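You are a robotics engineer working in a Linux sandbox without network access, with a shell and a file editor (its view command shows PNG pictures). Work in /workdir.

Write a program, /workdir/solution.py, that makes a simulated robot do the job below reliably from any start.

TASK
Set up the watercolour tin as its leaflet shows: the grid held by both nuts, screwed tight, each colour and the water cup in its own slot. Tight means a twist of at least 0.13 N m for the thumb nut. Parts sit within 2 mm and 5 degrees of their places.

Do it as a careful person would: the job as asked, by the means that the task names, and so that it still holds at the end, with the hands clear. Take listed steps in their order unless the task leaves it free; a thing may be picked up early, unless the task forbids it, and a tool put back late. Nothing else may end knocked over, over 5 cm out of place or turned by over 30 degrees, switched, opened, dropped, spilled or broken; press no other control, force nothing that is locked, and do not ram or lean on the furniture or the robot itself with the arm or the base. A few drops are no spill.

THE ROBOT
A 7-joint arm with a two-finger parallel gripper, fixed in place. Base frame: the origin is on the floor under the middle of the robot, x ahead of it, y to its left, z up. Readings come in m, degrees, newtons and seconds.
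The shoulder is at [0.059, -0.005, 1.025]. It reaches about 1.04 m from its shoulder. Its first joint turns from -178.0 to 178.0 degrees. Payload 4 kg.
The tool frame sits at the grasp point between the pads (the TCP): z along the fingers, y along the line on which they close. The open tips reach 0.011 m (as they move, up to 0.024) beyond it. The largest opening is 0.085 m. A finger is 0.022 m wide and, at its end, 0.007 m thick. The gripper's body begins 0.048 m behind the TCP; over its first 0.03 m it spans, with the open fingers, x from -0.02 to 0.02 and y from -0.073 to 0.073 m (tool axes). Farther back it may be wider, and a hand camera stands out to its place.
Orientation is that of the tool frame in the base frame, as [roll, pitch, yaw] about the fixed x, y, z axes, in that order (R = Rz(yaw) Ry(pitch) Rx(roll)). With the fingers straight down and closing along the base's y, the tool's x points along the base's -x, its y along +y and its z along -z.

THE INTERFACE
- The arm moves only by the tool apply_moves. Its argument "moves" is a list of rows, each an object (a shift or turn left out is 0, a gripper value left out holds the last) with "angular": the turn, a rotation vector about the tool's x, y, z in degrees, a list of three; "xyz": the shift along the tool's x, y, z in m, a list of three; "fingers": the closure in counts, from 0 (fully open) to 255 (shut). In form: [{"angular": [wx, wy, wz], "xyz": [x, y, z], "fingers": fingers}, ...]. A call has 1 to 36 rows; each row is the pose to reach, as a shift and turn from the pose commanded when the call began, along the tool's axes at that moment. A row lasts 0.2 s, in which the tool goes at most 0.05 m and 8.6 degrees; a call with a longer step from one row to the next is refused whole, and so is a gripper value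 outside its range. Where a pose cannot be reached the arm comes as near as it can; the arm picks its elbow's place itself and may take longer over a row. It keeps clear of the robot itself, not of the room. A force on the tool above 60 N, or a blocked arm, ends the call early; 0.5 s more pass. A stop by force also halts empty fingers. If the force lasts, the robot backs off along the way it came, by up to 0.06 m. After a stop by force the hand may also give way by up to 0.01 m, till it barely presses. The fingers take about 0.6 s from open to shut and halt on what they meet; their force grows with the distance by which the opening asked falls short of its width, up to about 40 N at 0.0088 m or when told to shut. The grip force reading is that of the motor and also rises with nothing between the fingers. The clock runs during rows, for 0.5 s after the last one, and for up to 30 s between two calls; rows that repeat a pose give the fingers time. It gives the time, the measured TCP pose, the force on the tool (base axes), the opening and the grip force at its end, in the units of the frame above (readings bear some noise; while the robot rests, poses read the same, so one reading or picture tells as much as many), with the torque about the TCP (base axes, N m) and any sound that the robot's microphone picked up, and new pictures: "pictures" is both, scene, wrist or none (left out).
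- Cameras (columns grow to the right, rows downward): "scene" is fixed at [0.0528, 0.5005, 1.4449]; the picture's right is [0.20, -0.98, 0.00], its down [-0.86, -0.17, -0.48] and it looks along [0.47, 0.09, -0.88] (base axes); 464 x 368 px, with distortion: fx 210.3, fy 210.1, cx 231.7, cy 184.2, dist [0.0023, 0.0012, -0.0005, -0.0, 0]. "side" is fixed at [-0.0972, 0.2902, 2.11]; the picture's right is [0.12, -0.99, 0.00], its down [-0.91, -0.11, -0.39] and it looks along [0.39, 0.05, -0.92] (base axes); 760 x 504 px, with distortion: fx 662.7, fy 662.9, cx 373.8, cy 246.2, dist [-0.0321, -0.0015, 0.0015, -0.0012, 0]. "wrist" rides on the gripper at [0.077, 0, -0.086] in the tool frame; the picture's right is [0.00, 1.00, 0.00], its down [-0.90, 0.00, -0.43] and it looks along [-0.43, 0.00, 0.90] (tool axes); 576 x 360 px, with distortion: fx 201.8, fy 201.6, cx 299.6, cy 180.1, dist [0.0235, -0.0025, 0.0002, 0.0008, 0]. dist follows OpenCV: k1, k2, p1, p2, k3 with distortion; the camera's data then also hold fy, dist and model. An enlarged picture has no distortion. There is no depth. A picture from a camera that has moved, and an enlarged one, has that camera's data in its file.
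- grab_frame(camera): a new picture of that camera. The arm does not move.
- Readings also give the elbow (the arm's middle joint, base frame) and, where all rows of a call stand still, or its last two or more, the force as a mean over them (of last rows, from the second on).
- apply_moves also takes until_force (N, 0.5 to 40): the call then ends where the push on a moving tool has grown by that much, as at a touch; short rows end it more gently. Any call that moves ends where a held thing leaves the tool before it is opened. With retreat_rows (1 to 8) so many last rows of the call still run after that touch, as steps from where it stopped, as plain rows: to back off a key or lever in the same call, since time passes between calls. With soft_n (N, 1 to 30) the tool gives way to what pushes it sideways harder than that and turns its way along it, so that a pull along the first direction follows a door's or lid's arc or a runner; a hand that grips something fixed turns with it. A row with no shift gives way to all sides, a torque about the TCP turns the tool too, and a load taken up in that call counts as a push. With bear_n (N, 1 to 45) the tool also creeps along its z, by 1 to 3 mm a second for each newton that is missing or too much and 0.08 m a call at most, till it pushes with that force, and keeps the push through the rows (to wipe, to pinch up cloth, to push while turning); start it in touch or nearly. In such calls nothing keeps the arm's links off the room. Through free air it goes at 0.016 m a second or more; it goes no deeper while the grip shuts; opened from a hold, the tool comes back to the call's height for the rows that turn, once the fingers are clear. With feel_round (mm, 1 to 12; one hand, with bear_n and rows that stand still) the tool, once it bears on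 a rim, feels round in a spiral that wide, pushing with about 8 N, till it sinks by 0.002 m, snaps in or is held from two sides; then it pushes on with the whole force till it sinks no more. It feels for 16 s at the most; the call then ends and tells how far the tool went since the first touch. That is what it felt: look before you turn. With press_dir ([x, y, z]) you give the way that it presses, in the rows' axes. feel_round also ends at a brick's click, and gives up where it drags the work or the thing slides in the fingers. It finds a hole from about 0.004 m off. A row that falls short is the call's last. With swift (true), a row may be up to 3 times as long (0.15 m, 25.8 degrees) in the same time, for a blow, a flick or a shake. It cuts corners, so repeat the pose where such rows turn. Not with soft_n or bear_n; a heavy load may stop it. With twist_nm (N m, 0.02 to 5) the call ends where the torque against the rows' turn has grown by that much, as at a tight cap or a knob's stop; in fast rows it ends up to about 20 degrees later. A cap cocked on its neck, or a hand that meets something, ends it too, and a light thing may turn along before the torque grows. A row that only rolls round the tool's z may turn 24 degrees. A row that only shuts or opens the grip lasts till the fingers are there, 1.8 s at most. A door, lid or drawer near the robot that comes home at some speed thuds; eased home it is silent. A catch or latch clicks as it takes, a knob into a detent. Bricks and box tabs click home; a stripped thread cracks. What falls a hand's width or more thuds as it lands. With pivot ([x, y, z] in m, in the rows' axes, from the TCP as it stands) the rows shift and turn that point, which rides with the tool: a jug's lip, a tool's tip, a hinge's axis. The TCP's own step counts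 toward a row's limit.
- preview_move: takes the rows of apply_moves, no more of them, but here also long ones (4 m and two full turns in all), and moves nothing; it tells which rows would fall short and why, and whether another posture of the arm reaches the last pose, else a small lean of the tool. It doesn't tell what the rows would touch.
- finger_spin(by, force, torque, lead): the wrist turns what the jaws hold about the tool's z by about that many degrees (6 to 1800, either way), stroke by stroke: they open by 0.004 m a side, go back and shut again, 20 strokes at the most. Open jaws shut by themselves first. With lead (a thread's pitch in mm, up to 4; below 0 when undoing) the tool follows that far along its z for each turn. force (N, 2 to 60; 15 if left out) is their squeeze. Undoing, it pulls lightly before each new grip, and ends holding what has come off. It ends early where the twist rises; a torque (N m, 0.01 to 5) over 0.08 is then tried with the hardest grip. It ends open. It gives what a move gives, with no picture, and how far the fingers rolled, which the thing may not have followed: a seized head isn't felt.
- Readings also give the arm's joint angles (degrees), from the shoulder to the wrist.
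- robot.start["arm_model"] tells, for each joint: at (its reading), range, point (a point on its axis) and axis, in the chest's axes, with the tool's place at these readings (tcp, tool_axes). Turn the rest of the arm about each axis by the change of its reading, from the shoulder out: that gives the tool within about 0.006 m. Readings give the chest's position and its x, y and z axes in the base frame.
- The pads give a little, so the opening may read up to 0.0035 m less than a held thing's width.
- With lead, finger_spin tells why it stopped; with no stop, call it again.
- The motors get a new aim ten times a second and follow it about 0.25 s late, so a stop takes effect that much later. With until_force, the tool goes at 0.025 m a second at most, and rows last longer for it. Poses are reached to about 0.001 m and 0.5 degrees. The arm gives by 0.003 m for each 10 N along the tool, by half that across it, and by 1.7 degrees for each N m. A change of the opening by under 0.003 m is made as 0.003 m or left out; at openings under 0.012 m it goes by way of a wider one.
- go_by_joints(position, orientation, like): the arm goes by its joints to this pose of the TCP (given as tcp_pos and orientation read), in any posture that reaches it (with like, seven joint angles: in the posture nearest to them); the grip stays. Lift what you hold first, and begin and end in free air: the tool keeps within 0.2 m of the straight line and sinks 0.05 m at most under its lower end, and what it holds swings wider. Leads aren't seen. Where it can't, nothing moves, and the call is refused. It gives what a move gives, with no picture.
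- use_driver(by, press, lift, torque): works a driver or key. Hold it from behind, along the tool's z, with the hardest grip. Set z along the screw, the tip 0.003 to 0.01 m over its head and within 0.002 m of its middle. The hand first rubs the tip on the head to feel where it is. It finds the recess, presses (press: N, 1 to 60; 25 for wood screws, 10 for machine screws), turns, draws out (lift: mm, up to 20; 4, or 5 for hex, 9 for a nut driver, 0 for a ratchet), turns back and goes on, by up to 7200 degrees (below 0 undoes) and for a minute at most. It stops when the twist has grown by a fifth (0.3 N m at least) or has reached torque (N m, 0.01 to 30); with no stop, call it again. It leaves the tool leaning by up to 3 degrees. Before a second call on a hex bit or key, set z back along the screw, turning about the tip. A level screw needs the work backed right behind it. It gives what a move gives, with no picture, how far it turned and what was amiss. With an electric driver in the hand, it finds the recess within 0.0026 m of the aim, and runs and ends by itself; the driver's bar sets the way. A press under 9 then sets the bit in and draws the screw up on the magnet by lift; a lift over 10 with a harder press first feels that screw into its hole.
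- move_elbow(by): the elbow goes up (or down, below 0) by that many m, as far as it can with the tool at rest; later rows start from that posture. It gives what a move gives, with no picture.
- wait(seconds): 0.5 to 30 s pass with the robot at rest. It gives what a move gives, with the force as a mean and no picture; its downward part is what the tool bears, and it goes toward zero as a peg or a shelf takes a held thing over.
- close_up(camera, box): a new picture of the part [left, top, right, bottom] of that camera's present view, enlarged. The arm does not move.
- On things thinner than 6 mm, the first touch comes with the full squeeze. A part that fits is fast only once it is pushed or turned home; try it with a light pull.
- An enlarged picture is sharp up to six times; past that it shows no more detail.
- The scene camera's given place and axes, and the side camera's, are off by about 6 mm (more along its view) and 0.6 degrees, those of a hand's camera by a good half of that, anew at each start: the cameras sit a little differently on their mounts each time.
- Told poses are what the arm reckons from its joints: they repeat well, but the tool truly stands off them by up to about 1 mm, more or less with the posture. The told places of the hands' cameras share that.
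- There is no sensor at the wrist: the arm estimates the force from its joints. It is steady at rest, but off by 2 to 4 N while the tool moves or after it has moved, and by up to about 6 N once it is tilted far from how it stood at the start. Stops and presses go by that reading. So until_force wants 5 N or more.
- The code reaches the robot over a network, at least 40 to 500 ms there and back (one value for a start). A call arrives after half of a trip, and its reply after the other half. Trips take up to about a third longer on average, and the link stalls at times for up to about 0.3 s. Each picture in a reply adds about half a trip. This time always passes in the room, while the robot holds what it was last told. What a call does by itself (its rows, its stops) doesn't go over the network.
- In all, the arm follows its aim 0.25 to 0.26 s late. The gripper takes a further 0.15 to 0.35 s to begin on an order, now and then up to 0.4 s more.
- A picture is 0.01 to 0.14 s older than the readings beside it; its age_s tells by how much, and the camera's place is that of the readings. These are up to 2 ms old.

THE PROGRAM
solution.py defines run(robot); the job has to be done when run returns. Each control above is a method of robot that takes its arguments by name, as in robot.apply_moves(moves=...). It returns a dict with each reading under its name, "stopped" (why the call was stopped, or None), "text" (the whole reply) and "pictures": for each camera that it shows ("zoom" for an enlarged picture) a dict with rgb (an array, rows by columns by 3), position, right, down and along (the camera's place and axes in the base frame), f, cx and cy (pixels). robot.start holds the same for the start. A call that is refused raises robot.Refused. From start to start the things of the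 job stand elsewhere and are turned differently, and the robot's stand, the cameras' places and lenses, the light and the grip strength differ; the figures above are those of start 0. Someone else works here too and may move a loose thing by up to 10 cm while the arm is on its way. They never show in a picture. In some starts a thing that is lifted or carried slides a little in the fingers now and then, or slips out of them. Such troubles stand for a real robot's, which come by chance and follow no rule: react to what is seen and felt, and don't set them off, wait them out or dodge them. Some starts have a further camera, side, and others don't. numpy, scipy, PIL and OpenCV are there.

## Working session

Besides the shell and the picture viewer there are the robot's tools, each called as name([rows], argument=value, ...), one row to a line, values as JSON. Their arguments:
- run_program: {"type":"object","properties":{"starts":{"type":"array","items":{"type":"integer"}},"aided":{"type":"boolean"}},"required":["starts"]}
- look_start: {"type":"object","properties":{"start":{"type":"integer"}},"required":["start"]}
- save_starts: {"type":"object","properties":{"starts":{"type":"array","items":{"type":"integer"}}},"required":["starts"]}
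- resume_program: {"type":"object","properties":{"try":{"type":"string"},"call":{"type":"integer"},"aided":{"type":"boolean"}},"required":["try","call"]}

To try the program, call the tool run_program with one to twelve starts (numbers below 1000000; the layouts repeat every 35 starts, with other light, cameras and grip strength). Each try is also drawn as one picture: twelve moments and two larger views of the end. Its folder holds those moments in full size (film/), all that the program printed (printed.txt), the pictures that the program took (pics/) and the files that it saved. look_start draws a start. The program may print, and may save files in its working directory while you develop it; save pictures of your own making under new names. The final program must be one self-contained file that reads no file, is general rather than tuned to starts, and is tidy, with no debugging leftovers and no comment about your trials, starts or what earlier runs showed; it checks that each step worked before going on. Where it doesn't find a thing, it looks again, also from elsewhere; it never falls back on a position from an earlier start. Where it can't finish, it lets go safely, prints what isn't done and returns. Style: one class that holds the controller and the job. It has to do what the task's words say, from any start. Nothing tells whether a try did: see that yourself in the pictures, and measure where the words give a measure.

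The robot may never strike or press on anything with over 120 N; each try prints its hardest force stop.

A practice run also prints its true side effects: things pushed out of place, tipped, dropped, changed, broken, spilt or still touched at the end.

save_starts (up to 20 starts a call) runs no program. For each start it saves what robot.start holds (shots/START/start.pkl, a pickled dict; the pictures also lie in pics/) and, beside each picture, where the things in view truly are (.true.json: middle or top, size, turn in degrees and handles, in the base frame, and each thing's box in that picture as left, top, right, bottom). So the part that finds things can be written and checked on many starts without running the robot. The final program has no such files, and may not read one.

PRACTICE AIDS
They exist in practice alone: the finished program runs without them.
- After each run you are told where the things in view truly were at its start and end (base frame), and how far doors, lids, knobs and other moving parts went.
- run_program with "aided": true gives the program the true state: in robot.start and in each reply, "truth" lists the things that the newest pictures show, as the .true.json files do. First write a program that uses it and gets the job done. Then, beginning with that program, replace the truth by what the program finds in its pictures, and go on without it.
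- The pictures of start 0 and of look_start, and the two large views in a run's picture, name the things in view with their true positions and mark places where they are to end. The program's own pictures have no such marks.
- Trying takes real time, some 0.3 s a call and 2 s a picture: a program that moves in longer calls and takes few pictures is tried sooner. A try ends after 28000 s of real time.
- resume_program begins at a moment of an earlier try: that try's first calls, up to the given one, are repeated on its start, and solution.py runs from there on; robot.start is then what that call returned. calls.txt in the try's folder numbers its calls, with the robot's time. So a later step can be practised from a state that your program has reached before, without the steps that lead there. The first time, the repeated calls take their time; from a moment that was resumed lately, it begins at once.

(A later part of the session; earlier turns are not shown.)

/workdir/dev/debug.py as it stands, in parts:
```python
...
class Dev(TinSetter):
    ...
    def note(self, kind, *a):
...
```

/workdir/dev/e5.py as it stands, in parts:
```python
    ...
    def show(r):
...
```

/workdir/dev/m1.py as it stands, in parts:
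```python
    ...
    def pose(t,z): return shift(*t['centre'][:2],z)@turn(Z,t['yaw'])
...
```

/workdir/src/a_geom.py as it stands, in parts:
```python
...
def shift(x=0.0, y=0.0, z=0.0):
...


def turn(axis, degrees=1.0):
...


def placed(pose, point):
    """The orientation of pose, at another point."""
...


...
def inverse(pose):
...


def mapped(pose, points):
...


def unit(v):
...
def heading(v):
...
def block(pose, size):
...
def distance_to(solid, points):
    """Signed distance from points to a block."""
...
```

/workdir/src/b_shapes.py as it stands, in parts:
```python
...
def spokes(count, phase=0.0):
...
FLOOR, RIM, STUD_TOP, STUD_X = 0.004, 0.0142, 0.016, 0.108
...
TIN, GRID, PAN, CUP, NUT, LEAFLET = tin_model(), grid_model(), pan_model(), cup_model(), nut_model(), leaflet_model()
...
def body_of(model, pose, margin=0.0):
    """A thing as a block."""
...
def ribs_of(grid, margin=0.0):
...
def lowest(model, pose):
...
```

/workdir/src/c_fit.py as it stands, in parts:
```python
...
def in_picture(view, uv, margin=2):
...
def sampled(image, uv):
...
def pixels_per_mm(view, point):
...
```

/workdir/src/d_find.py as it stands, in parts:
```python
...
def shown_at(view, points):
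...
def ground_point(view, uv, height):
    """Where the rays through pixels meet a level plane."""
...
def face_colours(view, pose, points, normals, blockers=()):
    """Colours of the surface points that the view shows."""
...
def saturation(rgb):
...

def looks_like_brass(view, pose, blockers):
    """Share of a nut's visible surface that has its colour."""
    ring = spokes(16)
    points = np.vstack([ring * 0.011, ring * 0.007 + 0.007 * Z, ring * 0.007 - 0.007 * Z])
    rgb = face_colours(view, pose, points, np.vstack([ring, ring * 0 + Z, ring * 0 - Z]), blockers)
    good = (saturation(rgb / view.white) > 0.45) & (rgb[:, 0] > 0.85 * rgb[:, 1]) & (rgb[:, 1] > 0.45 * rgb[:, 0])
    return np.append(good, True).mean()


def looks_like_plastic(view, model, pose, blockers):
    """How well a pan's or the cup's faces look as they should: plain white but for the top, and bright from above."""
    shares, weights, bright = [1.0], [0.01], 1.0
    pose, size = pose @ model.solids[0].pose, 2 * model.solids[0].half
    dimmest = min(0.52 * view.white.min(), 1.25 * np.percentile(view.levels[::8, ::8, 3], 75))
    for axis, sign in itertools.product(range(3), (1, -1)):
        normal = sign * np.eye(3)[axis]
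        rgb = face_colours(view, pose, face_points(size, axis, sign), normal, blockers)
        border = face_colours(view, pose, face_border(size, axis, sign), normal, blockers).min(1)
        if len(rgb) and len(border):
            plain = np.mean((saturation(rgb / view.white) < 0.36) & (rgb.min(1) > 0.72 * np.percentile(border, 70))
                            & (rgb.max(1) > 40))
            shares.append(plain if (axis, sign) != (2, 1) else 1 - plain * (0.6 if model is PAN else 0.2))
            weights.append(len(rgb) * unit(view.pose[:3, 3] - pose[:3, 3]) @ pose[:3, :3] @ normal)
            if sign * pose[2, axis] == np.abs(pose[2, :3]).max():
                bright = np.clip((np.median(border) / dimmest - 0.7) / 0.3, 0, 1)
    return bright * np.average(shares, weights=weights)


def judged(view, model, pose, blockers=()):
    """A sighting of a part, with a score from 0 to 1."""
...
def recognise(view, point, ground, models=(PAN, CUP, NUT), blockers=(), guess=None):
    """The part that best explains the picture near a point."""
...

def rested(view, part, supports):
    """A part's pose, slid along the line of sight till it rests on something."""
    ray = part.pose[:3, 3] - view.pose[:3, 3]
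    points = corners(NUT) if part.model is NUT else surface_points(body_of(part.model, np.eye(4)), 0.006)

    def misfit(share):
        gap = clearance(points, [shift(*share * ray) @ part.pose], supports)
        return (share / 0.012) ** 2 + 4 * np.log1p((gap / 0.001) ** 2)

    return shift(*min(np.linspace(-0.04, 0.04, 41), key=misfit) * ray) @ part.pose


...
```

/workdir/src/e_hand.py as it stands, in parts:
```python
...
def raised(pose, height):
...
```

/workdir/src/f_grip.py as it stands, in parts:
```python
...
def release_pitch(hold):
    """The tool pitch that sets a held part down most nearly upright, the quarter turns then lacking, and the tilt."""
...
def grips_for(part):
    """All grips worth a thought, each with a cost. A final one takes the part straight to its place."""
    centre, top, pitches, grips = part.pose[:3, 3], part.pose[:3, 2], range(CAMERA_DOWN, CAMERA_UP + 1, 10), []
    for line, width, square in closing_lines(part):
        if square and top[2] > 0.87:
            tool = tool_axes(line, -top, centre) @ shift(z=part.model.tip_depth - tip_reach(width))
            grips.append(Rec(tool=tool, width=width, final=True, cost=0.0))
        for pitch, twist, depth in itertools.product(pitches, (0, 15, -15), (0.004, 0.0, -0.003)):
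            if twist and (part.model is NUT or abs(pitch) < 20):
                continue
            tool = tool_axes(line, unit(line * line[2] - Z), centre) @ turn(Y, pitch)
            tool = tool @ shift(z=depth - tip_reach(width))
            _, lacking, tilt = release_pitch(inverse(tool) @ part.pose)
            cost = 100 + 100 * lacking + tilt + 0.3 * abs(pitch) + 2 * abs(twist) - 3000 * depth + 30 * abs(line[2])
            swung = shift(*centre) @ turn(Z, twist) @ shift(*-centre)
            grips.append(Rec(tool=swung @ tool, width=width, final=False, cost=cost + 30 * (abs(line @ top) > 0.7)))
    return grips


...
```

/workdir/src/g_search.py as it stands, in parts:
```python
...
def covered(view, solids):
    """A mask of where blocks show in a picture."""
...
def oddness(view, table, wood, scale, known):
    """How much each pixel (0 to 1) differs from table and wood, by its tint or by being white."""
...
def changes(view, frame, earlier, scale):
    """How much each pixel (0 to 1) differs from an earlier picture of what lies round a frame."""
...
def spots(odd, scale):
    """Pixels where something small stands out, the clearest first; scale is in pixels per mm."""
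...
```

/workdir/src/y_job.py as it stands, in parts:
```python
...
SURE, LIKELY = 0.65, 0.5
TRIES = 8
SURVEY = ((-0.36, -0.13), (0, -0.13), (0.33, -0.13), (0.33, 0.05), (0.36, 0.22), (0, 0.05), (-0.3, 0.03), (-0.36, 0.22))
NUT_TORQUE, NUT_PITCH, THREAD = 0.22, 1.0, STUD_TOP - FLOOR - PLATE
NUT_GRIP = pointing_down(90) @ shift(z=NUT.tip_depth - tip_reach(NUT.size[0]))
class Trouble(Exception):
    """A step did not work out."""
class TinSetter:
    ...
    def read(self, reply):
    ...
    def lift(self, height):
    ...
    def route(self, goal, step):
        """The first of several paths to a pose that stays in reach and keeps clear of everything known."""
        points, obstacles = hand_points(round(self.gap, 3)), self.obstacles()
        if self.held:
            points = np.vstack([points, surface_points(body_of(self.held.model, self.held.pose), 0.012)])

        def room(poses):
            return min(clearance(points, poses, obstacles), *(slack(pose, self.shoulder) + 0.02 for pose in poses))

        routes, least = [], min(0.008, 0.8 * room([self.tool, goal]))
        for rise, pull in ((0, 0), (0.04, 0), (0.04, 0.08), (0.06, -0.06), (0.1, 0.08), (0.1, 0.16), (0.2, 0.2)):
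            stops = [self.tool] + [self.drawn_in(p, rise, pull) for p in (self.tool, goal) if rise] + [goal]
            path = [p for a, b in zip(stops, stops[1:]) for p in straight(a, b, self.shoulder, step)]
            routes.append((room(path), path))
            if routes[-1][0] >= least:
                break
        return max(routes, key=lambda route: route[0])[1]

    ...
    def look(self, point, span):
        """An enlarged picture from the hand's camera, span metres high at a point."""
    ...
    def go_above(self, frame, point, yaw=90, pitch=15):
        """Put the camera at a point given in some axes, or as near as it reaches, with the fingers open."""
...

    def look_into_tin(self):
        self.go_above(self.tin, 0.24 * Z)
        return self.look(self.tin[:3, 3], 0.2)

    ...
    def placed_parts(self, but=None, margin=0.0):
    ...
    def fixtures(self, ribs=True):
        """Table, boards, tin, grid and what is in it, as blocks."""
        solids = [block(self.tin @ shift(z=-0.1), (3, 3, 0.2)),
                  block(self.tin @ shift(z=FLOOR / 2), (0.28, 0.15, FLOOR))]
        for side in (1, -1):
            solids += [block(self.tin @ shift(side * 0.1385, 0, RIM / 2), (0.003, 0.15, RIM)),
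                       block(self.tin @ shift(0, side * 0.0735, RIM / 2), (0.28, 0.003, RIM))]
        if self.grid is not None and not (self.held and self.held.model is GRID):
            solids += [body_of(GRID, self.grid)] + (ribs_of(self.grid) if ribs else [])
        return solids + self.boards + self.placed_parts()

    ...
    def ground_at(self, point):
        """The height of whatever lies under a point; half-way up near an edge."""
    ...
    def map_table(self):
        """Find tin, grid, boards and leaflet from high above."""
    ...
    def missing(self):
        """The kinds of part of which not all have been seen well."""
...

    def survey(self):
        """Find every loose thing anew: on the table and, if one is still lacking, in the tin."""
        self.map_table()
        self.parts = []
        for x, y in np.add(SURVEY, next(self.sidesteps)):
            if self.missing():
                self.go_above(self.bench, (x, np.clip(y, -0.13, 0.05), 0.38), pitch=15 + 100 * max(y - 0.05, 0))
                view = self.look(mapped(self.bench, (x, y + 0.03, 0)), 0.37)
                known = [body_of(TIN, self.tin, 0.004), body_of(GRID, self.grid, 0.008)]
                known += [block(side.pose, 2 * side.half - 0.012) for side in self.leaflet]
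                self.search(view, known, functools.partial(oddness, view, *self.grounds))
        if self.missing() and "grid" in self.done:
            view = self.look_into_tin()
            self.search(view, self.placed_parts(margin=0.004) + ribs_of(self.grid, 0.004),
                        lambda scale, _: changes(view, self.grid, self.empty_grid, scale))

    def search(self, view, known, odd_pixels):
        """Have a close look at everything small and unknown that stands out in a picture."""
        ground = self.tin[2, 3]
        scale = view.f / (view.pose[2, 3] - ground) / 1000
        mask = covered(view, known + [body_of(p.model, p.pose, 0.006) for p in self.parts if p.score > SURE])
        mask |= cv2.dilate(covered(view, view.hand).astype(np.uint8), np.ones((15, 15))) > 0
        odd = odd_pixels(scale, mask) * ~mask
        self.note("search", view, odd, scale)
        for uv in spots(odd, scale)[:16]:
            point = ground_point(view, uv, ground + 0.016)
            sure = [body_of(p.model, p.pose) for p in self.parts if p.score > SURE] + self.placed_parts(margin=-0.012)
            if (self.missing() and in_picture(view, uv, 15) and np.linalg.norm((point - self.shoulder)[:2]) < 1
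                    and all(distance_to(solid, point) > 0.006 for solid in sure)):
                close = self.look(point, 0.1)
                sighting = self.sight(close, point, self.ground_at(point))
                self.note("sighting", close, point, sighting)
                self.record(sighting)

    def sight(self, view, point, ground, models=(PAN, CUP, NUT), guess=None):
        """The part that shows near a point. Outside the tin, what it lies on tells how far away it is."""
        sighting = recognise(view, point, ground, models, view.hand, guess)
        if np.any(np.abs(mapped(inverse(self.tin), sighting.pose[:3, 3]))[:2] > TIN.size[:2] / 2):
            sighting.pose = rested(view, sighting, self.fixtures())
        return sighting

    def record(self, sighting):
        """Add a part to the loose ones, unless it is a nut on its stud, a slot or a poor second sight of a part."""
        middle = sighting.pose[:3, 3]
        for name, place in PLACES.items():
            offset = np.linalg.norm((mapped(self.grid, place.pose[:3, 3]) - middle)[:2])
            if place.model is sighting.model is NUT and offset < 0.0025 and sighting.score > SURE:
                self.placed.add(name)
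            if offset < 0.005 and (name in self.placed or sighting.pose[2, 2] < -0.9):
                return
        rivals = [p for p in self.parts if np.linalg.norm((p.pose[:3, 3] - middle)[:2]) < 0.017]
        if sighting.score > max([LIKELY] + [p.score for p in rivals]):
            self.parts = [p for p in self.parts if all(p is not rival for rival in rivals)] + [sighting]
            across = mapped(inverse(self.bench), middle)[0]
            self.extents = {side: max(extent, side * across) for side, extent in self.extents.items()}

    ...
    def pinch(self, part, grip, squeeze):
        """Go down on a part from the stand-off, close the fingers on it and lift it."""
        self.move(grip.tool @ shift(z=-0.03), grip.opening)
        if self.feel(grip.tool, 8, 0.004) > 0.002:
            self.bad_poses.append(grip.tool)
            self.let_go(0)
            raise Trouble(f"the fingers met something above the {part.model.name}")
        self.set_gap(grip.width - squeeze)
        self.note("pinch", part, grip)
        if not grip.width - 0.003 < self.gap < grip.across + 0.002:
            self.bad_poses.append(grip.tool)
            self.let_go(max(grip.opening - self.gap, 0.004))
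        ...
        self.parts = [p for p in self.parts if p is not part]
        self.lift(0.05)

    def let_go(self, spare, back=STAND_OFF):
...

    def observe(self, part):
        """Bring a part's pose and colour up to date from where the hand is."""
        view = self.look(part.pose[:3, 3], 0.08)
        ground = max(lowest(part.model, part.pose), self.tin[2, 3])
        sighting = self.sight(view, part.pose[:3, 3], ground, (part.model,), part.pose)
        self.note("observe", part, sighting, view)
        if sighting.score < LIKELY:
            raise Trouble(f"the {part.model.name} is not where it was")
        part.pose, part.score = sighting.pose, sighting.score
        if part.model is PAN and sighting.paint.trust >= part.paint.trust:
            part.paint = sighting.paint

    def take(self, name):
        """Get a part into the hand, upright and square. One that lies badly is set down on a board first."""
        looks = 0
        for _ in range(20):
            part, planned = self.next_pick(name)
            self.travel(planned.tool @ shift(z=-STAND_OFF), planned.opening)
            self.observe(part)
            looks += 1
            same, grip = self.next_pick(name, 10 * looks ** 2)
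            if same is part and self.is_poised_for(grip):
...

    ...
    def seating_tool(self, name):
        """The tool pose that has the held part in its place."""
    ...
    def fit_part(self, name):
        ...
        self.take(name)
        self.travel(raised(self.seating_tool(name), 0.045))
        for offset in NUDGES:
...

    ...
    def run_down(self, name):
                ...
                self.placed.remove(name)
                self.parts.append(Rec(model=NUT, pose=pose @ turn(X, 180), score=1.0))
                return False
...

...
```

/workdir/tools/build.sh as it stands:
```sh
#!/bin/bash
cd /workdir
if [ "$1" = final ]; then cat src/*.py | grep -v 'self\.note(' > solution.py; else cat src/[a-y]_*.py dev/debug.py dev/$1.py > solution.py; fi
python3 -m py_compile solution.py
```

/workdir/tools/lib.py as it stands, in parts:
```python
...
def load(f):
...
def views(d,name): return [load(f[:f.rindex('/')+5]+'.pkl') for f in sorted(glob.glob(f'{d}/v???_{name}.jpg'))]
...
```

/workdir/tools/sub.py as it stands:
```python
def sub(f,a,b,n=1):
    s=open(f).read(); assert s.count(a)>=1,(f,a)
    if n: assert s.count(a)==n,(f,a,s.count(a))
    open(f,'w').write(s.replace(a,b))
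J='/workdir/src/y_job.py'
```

```bash
cd /workdir && cat > tools/slips.py <<'E'
import glob, re, sys, numpy as np
for d in sorted(glob.glob(sys.argv[1])):
    try: L = open(d + '/log.txt').read().split('\n'); M = {int(l.split()[0]): l for l in open(d + '/moves.txt')}
    except Exception: continue
    for i, l in enumerate(L):
        m = re.search(r'the (pan|nut|cup) slipped', l)
        if not m: continue
        n = int(l.split()[0]); mv = M[n]; p = np.array(eval(re.search(r'\| t \S+ (\[.*?\])', mv).group(1))) * 1000
        pin = [x for x in L[:i] if ' pinch ' in x][-1]; S = []
        for x in L[i + 1:]:
            if ' pinch ' in x or 'trouble' in x: break
            s = re.search(r'sighting %s score (\S+) tilt (\S+) \[(.*?)\]' % m.group(1), x)
            if s and float(s.group(1)) > 0.65: q = np.array(s.group(3).split(), float); S.append((np.hypot(*(q - p)[:2]), s.group(2), q[2]))
        print(d[5:].replace('start', ''), m.group(1), pin.split()[4][:5], 'f', re.search(r' f (\d+)', pin).group(1), 'dt %d' % (int(l.split()[1][:-1]) - int(pin.split()[1][:-1])), 'row', re.search(r'row (\d+)', l).group(1) if 'row' in l else '-', '/', mv.split()[2], 'z %.0f' % (p[2] - 765), '-> %.0f mm tilt %s' % min(S)[:2] if S else 'lost')
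E
python3 tools/slips.py 'runs/02*_start*'
```

```text
020_18 nut final f 24 dt 5 row 8 / 8 z 57 -> 21 mm tilt 1
020_78 pan final f 25 dt 3 row 7 / 8 z 54 -> 43 mm tilt 18
020_98 nut final f 11 dt 3 row 4 / 17 z 59 -> 69 mm tilt 11
020_98 pan final f 14 dt 2 row 5 / 5 z 66 -> 2 mm tilt 0
021_15 pan final f 34 dt 6 row 17 / 24 z 59 -> 37 mm tilt 0
021_15 pan final f 35 dt 4 row 5 / 12 z 62 -> 26 mm tilt 1
021_15 cup final f 34 dt 5 row 14 / 21 z 67 -> 47 mm tilt 1
021_18 pan trans f 41 dt 7 row 23 / 24 z 45 -> 23 mm tilt 0
021_32 pan final f 27 dt 6 row 16 / 16 z 59 -> 12 mm tilt 4
021_63 pan trans f 12 dt 4 row 7 / 9 z 45 -> 26 mm tilt 92
022_63 nut trans f 12 dt 5 row 7 / 19 z 47 -> 42 mm tilt 1
024_5 cup final f 17 dt 3 row 4 / 16 z 68 -> 53 mm tilt 0
024_63 pan final f 15 dt 5 row 3 / 3 z 36 -> 1 mm tilt 2
024_63 pan final f 14 dt 3 row 4 / 12 z 62 -> 51 mm tilt 0
026_14 nut final f 11 dt 2 row 5 / 5 z 45 -> 3 mm tilt 0
026_14 nut final f 12 dt 1 row 5 / 5 z 48 -> 3 mm tilt 6
026_14 nut final f 12 dt 4 row 6 / 15 z 54 -> 61 mm tilt 2
026_14 pan final f 12 dt 1 row 5 / 5 z 66 -> 54 mm tilt 180
026_14 pan final f 13 dt 9 row 3 / 3 z 20 -> 0 mm tilt 3
026_14 pan final f 12 dt 2 row 5 / 5 z 68 -> 4 mm tilt 0
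026_23 nut final f 19 dt 1 row 5 / 5 z 53 -> 85 mm tilt 1
026_26 nut trans f 16 dt 8 row 4 / 6 z 27 -> 15 mm tilt 1
026_26 pan trans f 27 dt 4 row 3 / 9 z 62 -> 79 mm tilt 1
026_35 pan final f 14 dt 4 row 11 / 11 z 56 -> 1 mm tilt 2
026_47 nut final f 20 dt 2 row 1 / 8 z 52 -> 31 mm tilt 89
026_47 pan trans f 26 dt 4 row 6 / 10 z 49 -> 52 mm tilt 1
026_47 cup final f 26 dt 4 row 9 / 23 z 71 -> 18 mm tilt 1
026_57 nut final f 26 dt 3 row 4 / 18 z 53 -> 70 mm tilt 2
026_57 nut trans f 27 dt 2 row 5 / 5 z 56 -> 279 mm tilt 2
```

```bash
cd /workdir && cat > /tmp/e3.py <<'E'
exec(open('tools/sub.py').read())
D='src/d_find.py'; F='src/f_grip.py'
s = open(J).read()
a, b = s.index('    def survey(self):'), s.index('    def record(self, sighting):')
s = s[:a] + '''    def survey(self):
        """Find every loose thing anew: on the table and, if one is still lacking, in the tin."""
        self.map_table()
        self.parts = []
        for x, y in np.add(SURVEY, next(self.sidesteps)):
            if self.missing():
                self.search_table(x, y)
        for x in (0, -0.08, 0.08):
            if self.missing() and "grid" in self.done:
                self.search_tin(x)
        for part, side in itertools.product(self.parts, (1, -1)):
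            if self.is_in_tin(part):
                self.go_above(placed(self.tin, part.pose[:3, 3]), (0.08 * side, 0, 0.17))
                self.observe(part)

    def search_table(self, x, y):
        """Search a stretch of the table for what stands out from it."""
        self.go_above(self.bench, (x, np.clip(y, -0.13, 0.05), 0.38), pitch=15 + 100 * max(y - 0.05, 0))
        view = self.look(mapped(self.bench, (x, y + 0.03, 0)), 0.37)
        scale = view.f / (view.pose[2, 3] - self.tin[2, 3]) / 1000
        known = [body_of(TIN, self.tin, 0.004), body_of(GRID, self.grid, 0.008)]
        known += [block(side.pose, 2 * side.half - 0.012) for side in self.leaflet]
        mask = covered(view, known + [body_of(p.model, p.pose, 0.006) for p in self.parts if p.score > SURE])
        mask |= cv2.dilate(covered(view, view.hand).astype(np.uint8), np.ones((15, 15))) > 0
        odd = oddness(view, *self.grounds, scale, mask) * ~mask
        self.note("search", view, odd, scale)
        self.examine(ground_point(view, uv, self.tin[2, 3] + 0.016)
                     for uv in spots(odd, scale)[:16] if in_picture(view, uv, 15))

    def search_tin(self, x):
        """Search the tin, first where it differs most from how it looked with the grid just put in."""
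        view = self.look_into_tin(x)
        scale = pixels_per_mm(view, self.tin[:3, 3])
        known = covered(view, self.placed_parts(margin=0.004) + ribs_of(self.grid, 0.004) + view.hand)
        odd = cv2.GaussianBlur(changes(view, self.grid, self.empty_grid, scale) * ~known, (0, 0), 7 * scale)
        self.note("search", view, odd, scale)
        points = mapped(self.tin, 0.018 * np.array(list(itertools.product(range(-7, 8), range(-3, 4), [1]))))
        self.examine(points[np.argsort(-sampled(odd, shown_at(view, points)[None])[0])[:30]])

    def examine(self, points):
        """Have a close look at one point after another, till nothing is missing."""
        for point in points:
            sure = [body_of(p.model, p.pose) for p in self.parts if p.score > SURE]
            if (self.missing() and np.linalg.norm((point - self.shoulder)[:2]) < 1
                    and all(distance_to(solid, point) > 0.006 for solid in sure)):
                view = self.look(point, 0.1)
                sighting = self.sight(view, point, self.ground_at(point))
                self.note("sighting", view, point, sighting)
                self.record(sighting)

    def is_in_tin(self, part):
        return np.all(np.abs(mapped(inverse(self.tin), part.pose[:3, 3]))[:2] < TIN.size[:2] / 2)

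    def sight(self, view, point, ground, models=(PAN, CUP, NUT), guess=None):
        """The part that shows near a point. Outside the tin, what it lies on tells how far away it is."""
        sighting = recognise(view, point, ground, models, view.hand, guess)
        sighting.sureness = sureness(view, sighting.pose[:3, 3])
        if not self.is_in_tin(sighting):
            sighting.pose = rested(view, sighting, self.fixtures())
        return sighting

''' + s[b:]
a, b = s.index('    def observe(self, part):'), s.index('    def take(self, name):')
s = s[:a] + '''    def observe(self, part):
        """Bring a part's pose and colour up to date from where the hand is. False if it doesn't show."""
        view = self.look(part.pose[:3, 3], 0.08)
        ground = max(lowest(part.model, part.pose), self.tin[2, 3])
        sighting = self.sight(view, part.pose[:3, 3], ground, (part.model,), part.pose)
        if self.is_in_tin(sighting):
            triangulate(sighting, part)
        self.note("observe", part, sighting, view)
        if sighting.score < LIKELY:
            return False
        part.pose, part.score, part.sureness = sighting.pose, sighting.score, sighting.sureness
        if part.model is PAN and sighting.paint.trust >= part.paint.trust:
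            part.paint = sighting.paint
        return True

''' + s[b:]
open(J, 'w').write(s)
sub(J, '''            self.observe(part)
            looks += 1
''', '''            if not self.observe(part):
                raise Trouble(f"the {part.model.name} is not where it was")
            looks += 1
''')
sub(J, '''    def look_into_tin(self):
        self.go_above(self.tin, 0.24 * Z)
''', '''    def look_into_tin(self, x=0.0):
        self.go_above(self.tin, (x, 0, 0.24))
''')
sub(J, "Rec(model=NUT, pose=pose @ turn(X, 180), score=1.0)", "Rec(model=NUT, pose=pose @ turn(X, 180), score=1.0, sureness=1e6 * np.eye(3))")
sub(J, "        self.lift(0.05)\n", "        self.lift(CARRY)\n")
sub(J, "raised(self.seating_tool(name), 0.045)", "raised(self.seating_tool(name), CARRY)", 2)
sub(J, "TRIES = 8\n", "TRIES = 8\nCARRY = 0.032\n")
sub(J, '''        for rise, pull in ((0, 0), (0.04, 0), (0.04, 0.08), (0.06, -0.06), (0.1, 0.08), (0.1, 0.16), (0.2, 0.2)):
''', '''        for rise, pull in DETOURS:
''')
sub(J, "NUT_TORQUE, NUT_PITCH, THREAD =", "DETOURS = ((0, 0), (0.015, 0), (0.04, 0), (0.04, 0.08), (0.06, -0.06), (0.1, 0.08), (0.1, 0.16), (0.2, 0.2))\nNUT_TORQUE, NUT_PITCH, THREAD =")
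sub(D, '''def rested(view, part, supports):''', '''def sureness(view, point):
    """The inverse variance of a point's place: a picture tells it well across the line of sight, poorly along it."""
    ray = point - view.pose[:3, 3]
    along = np.outer(unit(ray), unit(ray))
    return (np.eye(3) - along) / 0.0005 ** 2 + along / (0.025 * np.linalg.norm(ray)) ** 2


def triangulate(sighting, earlier):
    """Move a sighting to the place that also agrees with an earlier one, unless the part has moved since."""
    both = [(s.pose[:3, 3], s.sureness) for s in (sighting, earlier)]
    total = sighting.sureness + earlier.sureness
    point = np.linalg.solve(total, sum(weight @ place for place, weight in both))
    if sum((place - point) @ weight @ (place - point) for place, weight in both) < 25:
        sighting.pose, sighting.sureness = placed(sighting.pose, point), total


def rested(view, part, supports):''')
sub(D, '''    """Share of a nut's visible surface that has its colour."""''', '''    """Share of a nut's visible surface that has its colour; nothing if all that is round it has that colour too."""''')
sub(D, '''    return np.append(good, True).mean()
''', '''    around = saturation(face_colours(view, shift(*pose[:3, 3]), ring * 0.022, Z) / view.white)
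    return np.append(good, True).mean() * np.clip((0.62 - np.percentile(np.append(around, 1), 20)) / 0.08, 0, 1)
''')
sub(F, "(0.004, 0.0, -0.003)):\n", "(0.004, 0.0, -0.003, -0.007)):\n")
sub(F, '''            _, lacking, tilt = release_pitch(inverse(tool) @ part.pose)
''', '''            hold = inverse(tool) @ part.pose
            if np.abs(hold[2, :3] * part.model.size).max() / 2 + depth < 0.003:
                continue
            _, lacking, tilt = release_pitch(hold)
''')
E
python3 /tmp/e3.py && tools/build.sh m7 && grep -n -A8 '^def sampled' src/c_fit.py; cat tools/lib.py | head -40
```

```text
14:def sampled(image, uv):
15-    return cv2.remap(image, uv.astype(np.float32), None, cv2.INTER_LINEAR, borderMode=cv2.BORDER_REPLICATE)
16-
17-
18-def visible_edges(view, model, pose, blockers=()):
19-    """The model's edge points that a view shows: body points, pixels, picture normals and contrast signs."""
20-    rows, eye = model.edges, mapped(inverse(pose), view.pose[:3, 3])
21-    sight = unit(eye - rows[:, :3])
22-    first, second = (sight * rows[:, 3:6]).sum(1), (sight * rows[:, 6:9]).sum(1)
import sys, glob, pickle, os
for _f in sorted(glob.glob('/workdir/src/[a-y]_*.py')): exec(compile(open(_f).read(),_f,'exec'))
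sys.path.insert(0,'/workdir/tools'); from mont import montage
def draw(view,items,scale=1):
    im=cv2.resize(np.clip(view.rgb,0,255).astype('u1')[...,::-1].copy(),None,fx=scale,fy=scale,interpolation=cv2.INTER_CUBIC)
    for model,pose,bl in items:
        p,uv,n,s=visible_edges(view,model,pose,bl)
        for (u,v),sg in zip(uv,s): cv2.circle(im,(int(((u+.5)*scale-.5)*16),int(((v+.5)*scale-.5)*16)),20,[(255,0,255),(0,0,255),(0,255,0)][int(sg)],-1,cv2.LINE_AA,4)
    return im
def tool_of(l):
    T=shift(*l['p']); T[:3,:3]=l['R']; return T
def thing(tr,name,k=0): return [t for t in tr if t['name']==name][k]
np.set_printoptions(precision=2,suppress=True,linewidth=200)
TRUTH=pickle.load(open('/workdir/view/truth.pkl','rb'))
def load(f):
    D=pickle.load(open(f,'rb')); v=view_of(D['pic']); vars(v).update(D['view']); v.items=D['items']; v.name=D['name']; v.pic=D['pic']; v.f_=f; return v
def views(d,name): return [load(f[:f.rindex('/')+5]+'.pkl') for f in sorted(glob.glob(f'{d}/v???_{name}.jpg'))]
def layout(d): return int(d.split('start')[1].split('/')[0])%35
```

```bash
cd /workdir && cat > tools/nutsat.py <<'E'
exec(open('/workdir/tools/lib.py').read())
import re
R=[]
for d in sorted(glob.glob('runs/02[1456]_start*')):
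    for l in open(d+'/log.txt'):
        m=re.search(r'(sighting|observe) nut score (\S+).* (v\d+)$',l.strip())
        if m and float(m.group(2))>0.48:
            v=load(f'{d}/{m.group(3)}.pkl'); pose=v.items[0][1]
            a=saturation(face_colours(v,shift(*pose[:3,3]),spokes(16)*0.022,Z)/v.white)
            own=saturation(face_colours(v,pose,np.vstack([spokes(16)*.011,spokes(16)*.007+.007*Z]),np.vstack([spokes(16),spokes(16)*0+Z]))/v.white)
            R.append((float(m.group(2)),np.percentile(np.append(a,1),20),np.median(own),d[5:],m.group(3),pose[0,3]-pose[1,3]))
hi=[r for r in R if r[0]>0.66]; lo=[r for r in R if r[0]<=0.66]
print(len(hi),'real: around',np.percentile([r[1] for r in hi],[0,50,90,99,100]),'own',np.percentile([r[2] for r in hi],[0,10,50,100]))
right=[r for r in lo if r[5]>0.3]; left=[r for r in lo if r[5]<=0.3]
print(len(right),'right side: around',np.percentile([r[1] for r in right],[0,10,25,50,75,100]),'own',np.percentile([r[2] for r in right],[0,10,50,100]))
print([(r[0],round(float(r[1]),2),r[3],r[4]) for r in left][:14])
print([(r[0],round(float(r[1]),2),r[3],r[4]) for r in right if r[1]<0.58 and r[0]>0.52][:14])
E
python3 tools/nutsat.py
```

```text
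305 real: around [0.01 0.05 0.35 0.41 0.42] own [0.52 0.7  0.76 0.93]
166 right side: around [0.03 0.03 0.04 0.06 0.09 0.69] own [0.62 0.68 0.71 0.78]
[(0.58, 0.02, '021_start21', 'v099'), (0.57, 0.02, '021_start21', 'v141'), (0.58, 0.02, '021_start21', 'v198'), (0.6, 0.02, '021_start21', 'v242'), (0.5, 0.06, '021_start34', 'v045'), (0.66, 0.03, '021_start52', 'v041'), (0.66, 0.04, '021_start52', 'v042'), (0.62, 0.04, '024_start52', 'v007'), (0.63, 0.05, '024_start52', 'v014'), (0.65, 0.05, '024_start52', 'v062'), (0.59, 0.05, '024_start52', 'v084'), (0.62, 0.02, '024_start63', 'v009'), (0.54, 0.01, '026_start31', 'v078'), (0.51, 0.02, '026_start35', 'v066')]
[(0.53, 0.04, '021_start11', 'v023'), (0.55, 0.04, '021_start32', 'v094'), (0.57, 0.05, '021_start32', 'v097'), (0.56, 0.05, '021_start32', 'v098'), (0.56, 0.03, '024_start1', 'v023'), (0.53, 0.16, '024_start52', 'v026'), (0.59, 0.04, '024_start52', 'v028'), (0.58, 0.15, '024_start52', 'v079'), (0.6, 0.1, '025_start33', 'v023'), (0.53, 0.1, '025_start33', 'v025'), (0.55, 0.1, '025_start33', 'v026'), (0.59, 0.03, '026_start14', 'v023'), (0.55, 0.04, '026_start14', 'v025'), (0.59, 0.04, '026_start14', 'v026')]
```

```bash
cd /workdir && python3 tools/mont.py view/m1.png 4 0.4 runs/024_start52/v028*.jpg runs/024_start52/v079*.jpg runs/025_start33/v023*.jpg runs/026_start14/v023*.jpg runs/026_start57/v093*.jpg runs/026_start57/v161*.jpg runs/024_start52/v007*.jpg runs/024_start52/v084*.jpg
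```

```text
(no output)
```

View /workdir/view/m1.png

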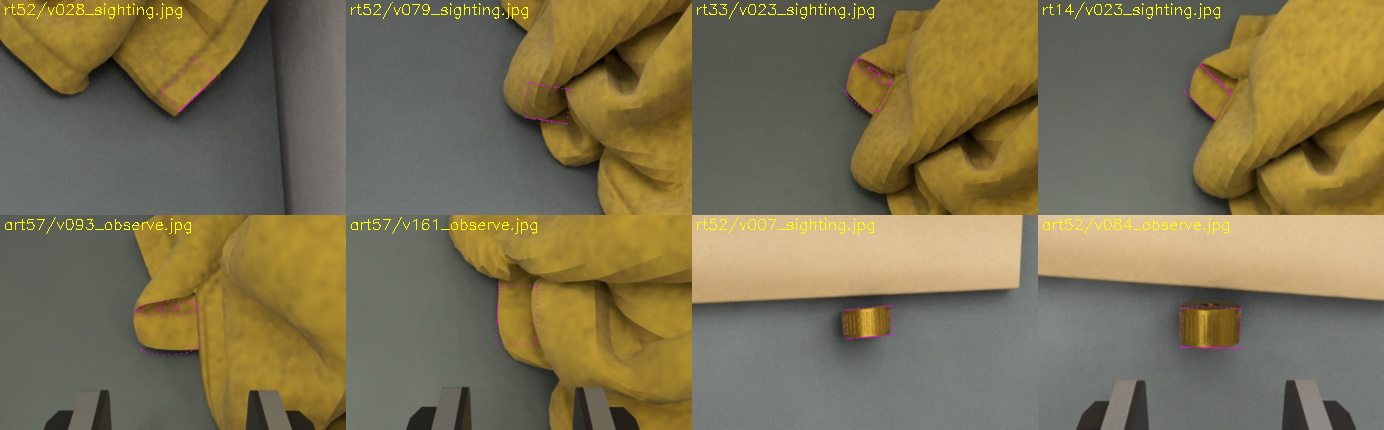

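```bash
cd /workdir && cat > /tmp/e4.py <<'E'
exec(open('tools/sub.py').read())
D='src/d_find.py'
s=open(D).read()
a,b=s.index('def looks_like_brass'),s.index('def looks_like_plastic')
s=s[:a]+'''def yellow_share(rgb, white, least):
    good = (saturation(rgb / white) > least) & (rgb[:, 0] > 0.85 * rgb[:, 1]) & (rgb[:, 1] > 0.45 * rgb[:, 0])
    return good.sum() / max(len(good), 1)


def looks_like_brass(view, pose, blockers):
    """Share of a nut's visible surface that has its colour; less if that colour goes on round it, as on cloth."""
    ring = spokes(16)
    points = np.vstack([ring * 0.011, ring * 0.007 + 0.007 * Z, ring * 0.007 - 0.007 * Z])
    own = face_colours(view, pose, points, np.vstack([ring, ring * 0 + Z, ring * 0 - Z]), blockers)
    around = face_colours(view, shift(*pose[:3, 3]), spokes(32) * 0.022, Z)
    return yellow_share(own, view.white, 0.45) * np.clip(1.45 - 3 * yellow_share(around, view.white, 0.56), 0, 1)


'''+s[b:]
open(D,'w').write(s)
E
python3 /tmp/e4.py; cat > tools/nutsat.py <<'E'
exec(open('/workdir/tools/lib.py').read())
import re
R=[]
for d in sorted(glob.glob('runs/02[1456]_start*')):
    for l in open(d+'/log.txt'):
        m=re.search(r'(sighting|observe) nut score (\S+).* (v\d+)$',l.strip())
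        if m and float(m.group(2))>0.48:
            v=load(f'{d}/{m.group(3)}.pkl'); pose=v.items[0][1]
            R.append((float(m.group(2)),judged(v,NUT,pose,v.hand).score,yellow_share(face_colours(v,shift(*pose[:3,3]),spokes(32)*0.022,Z),v.white,.56),pose[0,3]-pose[1,3]))
R=np.array(R); hi=R[R[:,0]>0.66]; fl=R[(R[:,0]<=0.66)&(R[:,3]>0.3)]
print('real share',np.percentile(hi[:,2],[50,90,99,100]),'new score',np.percentile(hi[:,1],[0,1,10,50]))
print('false share',np.percentile(fl[:,2],[0,10,50]),'new score',np.percentile(fl[:,1],[50,90,99,100]))
E
python3 tools/nutsat.py; tools/build.sh m7; for s in 23 45 14; do echo == $s; grep -B3 '!!!.*\(met something\|missed\|askew\)' runs/026_start$s/log.txt | grep -v 'search\|sighting\|^--\|done\|grid score' | cut -c1-130 | head -9; done
```

```text
real share [0.   0.   0.06 0.09] new score [0.59 0.62 0.71 0.9 ]
false share [0.38 0.44 0.56] new score [0.14 0.19 0.25 0.28]
== 23
175 540s observe nut score 0.93 tilt 0 moved [0.64 0.28 0.26] low 749.0  v095
178 547s trouble !!! right nut the fingers met something above the nut | None
224 639s observe nut score 0.96 tilt 1 moved [-1.28  2.72 -2.55] low 746.2  v130
227 647s trouble !!! right nut the fingers met something above the nut | None
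271 736s observe nut score 0.93 tilt 1 moved [0.56 0.25 0.26] low 748.6  v163
273 741s observe nut score 0.96 tilt 1 moved [0.08 0.21 0.03] low 748.7  v164
276 748s trouble !!! right nut the fingers met something above the nut | None
== 45
39 75s fit grid [0.97] v023
42 81s trouble !!! grid the fingers met something above the grid | None
180 471s observe nut score 0.94 tilt 1 moved [-0.65  1.45 -0.12] low 748.2  v097
183 477s trouble !!! right nut the fingers met something above the nut | None
225 547s observe nut score 0.91 tilt 1 moved [0.17 0.24 0.71] low 748.7  v128
228 554s trouble !!! right nut the fingers met something above the nut | None
== 14
99 182s observe nut score 0.92 tilt 0 moved [0.73 1.31 0.3 ] low 739.5  v060
102 189s pinch nut final cost -10 open 0.036 gap 0.0157 f 0 lean/roll [-0. -0.  0.] -27.0 err [ 0.3  -0.56 -0.43 -0.13 -0.05  0.15
104 192s trouble !!! left nut the fingers missed the nut | None
303 789s observe nut score 0.92 tilt 1 moved [-2.49  2.18 -2.15] low 745.4  v181
306 800s pinch nut transfer cost 95 open 0.036 gap 0.0253 f 19 lean/roll [-3. -4.  0.] -76.0 err [-0.03 -1.79 -0.98  0.1   0.2   0
308 804s trouble !!! right nut the fingers missed the nut | None
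360 893s pinch nut final cost -8 open 0.036 gap 0.0211 f 13 lean/roll [ 0. -0.  0.] 96.0 err [ 0.05  0.67 -0.5  -0.06  0.1  -0.24]
364 900s hold score 0.95 pos [-4.46 -0.02 22.31] change [-4.38 -0.02  0.93] [-0.16  0.45 -0.  ] v220
364 900s trouble !!! right nut the right nut sits askew in the fingers | None
```

```bash
cd /workdir && python3 tools/mont.py view/m1.png 3 0.52 runs/026_start23/v095*.jpg runs/026_start23/v130*.jpg runs/026_start45/v097*.jpg runs/026_start45/v023*.jpg runs/026_start14/v181*.jpg runs/026_start14/v220*.jpg; grep -h '^17[4-7] ' runs/026_start23/moves.txt | cut -c1-215;  grep -h '^18[0-2] ' runs/026_start45/moves.txt | cut -c1-215; grep -h '^4[0-1] ' runs/026_start45/moves.txt | cut -c1-235; grep -h 'pinch grid' runs/026_start45/log.txt | cut -c1-100
```

```text
174 apply_moves 16 [ 13.69 113.85  53.45] 148 {} | t 539.8 [0.4659, 0.2771, 0.8313] [179.7, 0.3, 130.4] F [1.4, 0.6, 0.4] T [-0.19, 0.22, -0.03] gap 0.0359 0.0 q [ 23  40 -18  94  15  48  83]  []
176 apply_moves 4 [-0.4   0.64 24.38] 148 {} | t 542.7 [0.4668, 0.277, 0.8067] [-179.7, 0.2, 128.4] F [0.1, 0.4, 0.7] T [-0.03, 0.31, 0.18] gap 0.0359 0.1 q [ 24  42 -16  95  16  46  81]  []
177 apply_moves 8 [ 0.06  0.11 29.77]  {'until_force': 8} | t 545.1 [0.4679, 0.2772, 0.7803] [180.0, 0.4, 128.4] F [1.2, -0.5, 7.3] T [0.17, 0.26, -0.02] gap 0.0371 0.9 q [ 25  45 -15  96  17  42  80]  []
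181 apply_moves 4 [-1.18 -1.3  25.29] 148 {} | t 473.3 [0.5774, 0.3234, 0.8062] [179.2, -0.1, -33.0] F [-0.4, -1.6, 2.3] T [0.28, -0.02, -0.03] gap 0.0357 0.2 q [ 38  54  13  66 -11  62 -58]  []
182 apply_moves 8 [-0.54  0.71 29.92]  {'until_force': 8} | t 475.5 [0.5769, 0.3236, 0.7805] [179.2, -0.2, -32.9] F [0.0, -1.4, 7.8] T [0.34, 0.07, 0.05] gap 0.036 0.6 q [ 38  56  12  67 -11  59 -58]  []
40 apply_moves 4 [ 0.93  1.47 22.9 ] 202 {} | t 77.0 [0.3413, 0.6028, 0.8116] [-180.0, 0.0, -43.4] F [0.4, -0.3, 1.8] T [0.08, 0.06, 0.13] gap 0.0175 0.1 q [  72   62   20   49  -18   72 -100]  []
41 apply_moves 8 [-0.31  0.02 30.19]  {'until_force': 8} | t 79.2 [0.3414, 0.6026, 0.7947] [179.8, 0.5, -43.4] F [-0.5, -1.2, 2.2] T [0.12, -0.06, 0.04] gap 0.0175 0.3 q [ 72  63  20  50 -19  70 -99] stopped in row 8: the force on the 
80 143s pinch grid final cost -10 open 0.018 gap 0.0038 f 28 lean/roll [-0. -0.  0.] 60.0 err [-0.44
```

View /workdir/view/m1.png

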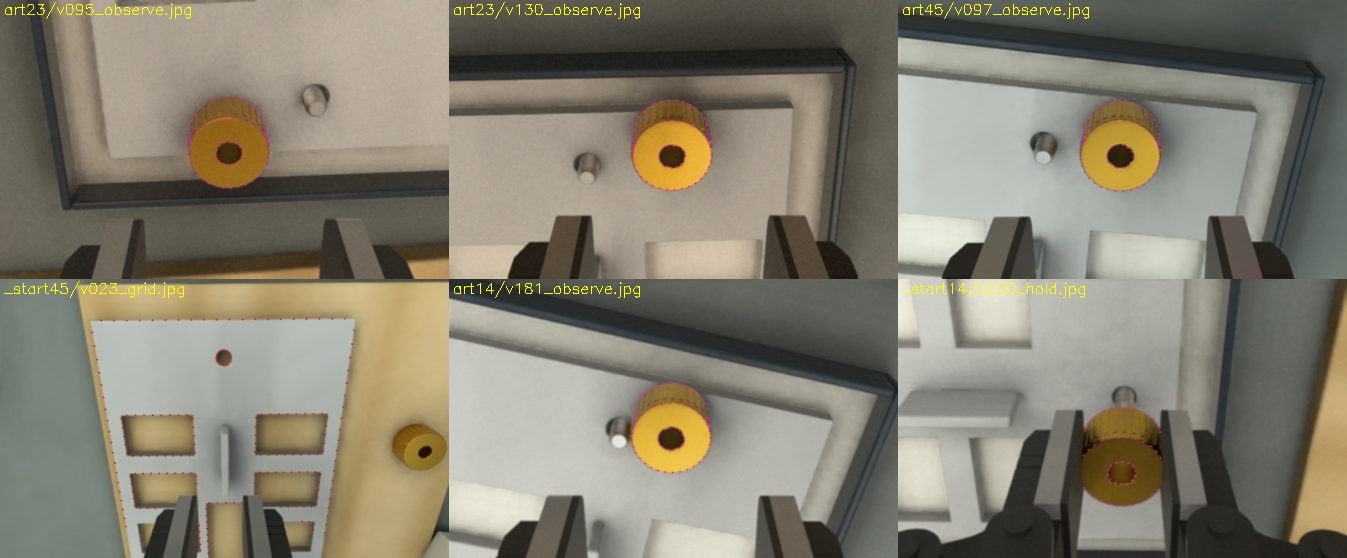

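```bash
cd /workdir && cat > /tmp/e5.py <<'E'
exec(open('tools/sub.py').read())
sub(J, '''                       block(self.tin @ shift(0, side * 0.0735, RIM / 2), (0.28, 0.003, RIM))]
''', '''                       block(self.tin @ shift(0, side * 0.0735, RIM / 2), (0.28, 0.003, RIM)),
                       block(self.tin @ shift(side * STUD_X, 0, STUD_TOP / 2), (0.006, 0.006, STUD_TOP))]
''')
E
python3 /tmp/e5.py; tools/build.sh m7; grep 'fit grid\| map ' runs/026_start45/log.txt | head -4 | cut -c1-100; python3 - <<'E'
exec(open('/workdir/tools/lib.py').read())
for v in views('runs/026_start45','grid')[:3]: print(v.f_[-8:], v.items[0][1][:3,3]*1000, heading(v.items[0][1][:3,0]))
E
```

```text
16 31s map boards 2 [('tin', 0.84), ('grid', 0.98), ('leaflet', 0.58)] v005
39 75s fit grid [0.97] v023
44 85s map boards 2 [('tin', 0.86), ('grid', 0.99), ('leaflet', 0.52)] v024
77 137s fit grid [0.98] v049
v023.pkl [299.26 642.64 748.07] -43.489761036209494
v049.pkl [270.85 651.04 748.04] -43.549304637891765
```

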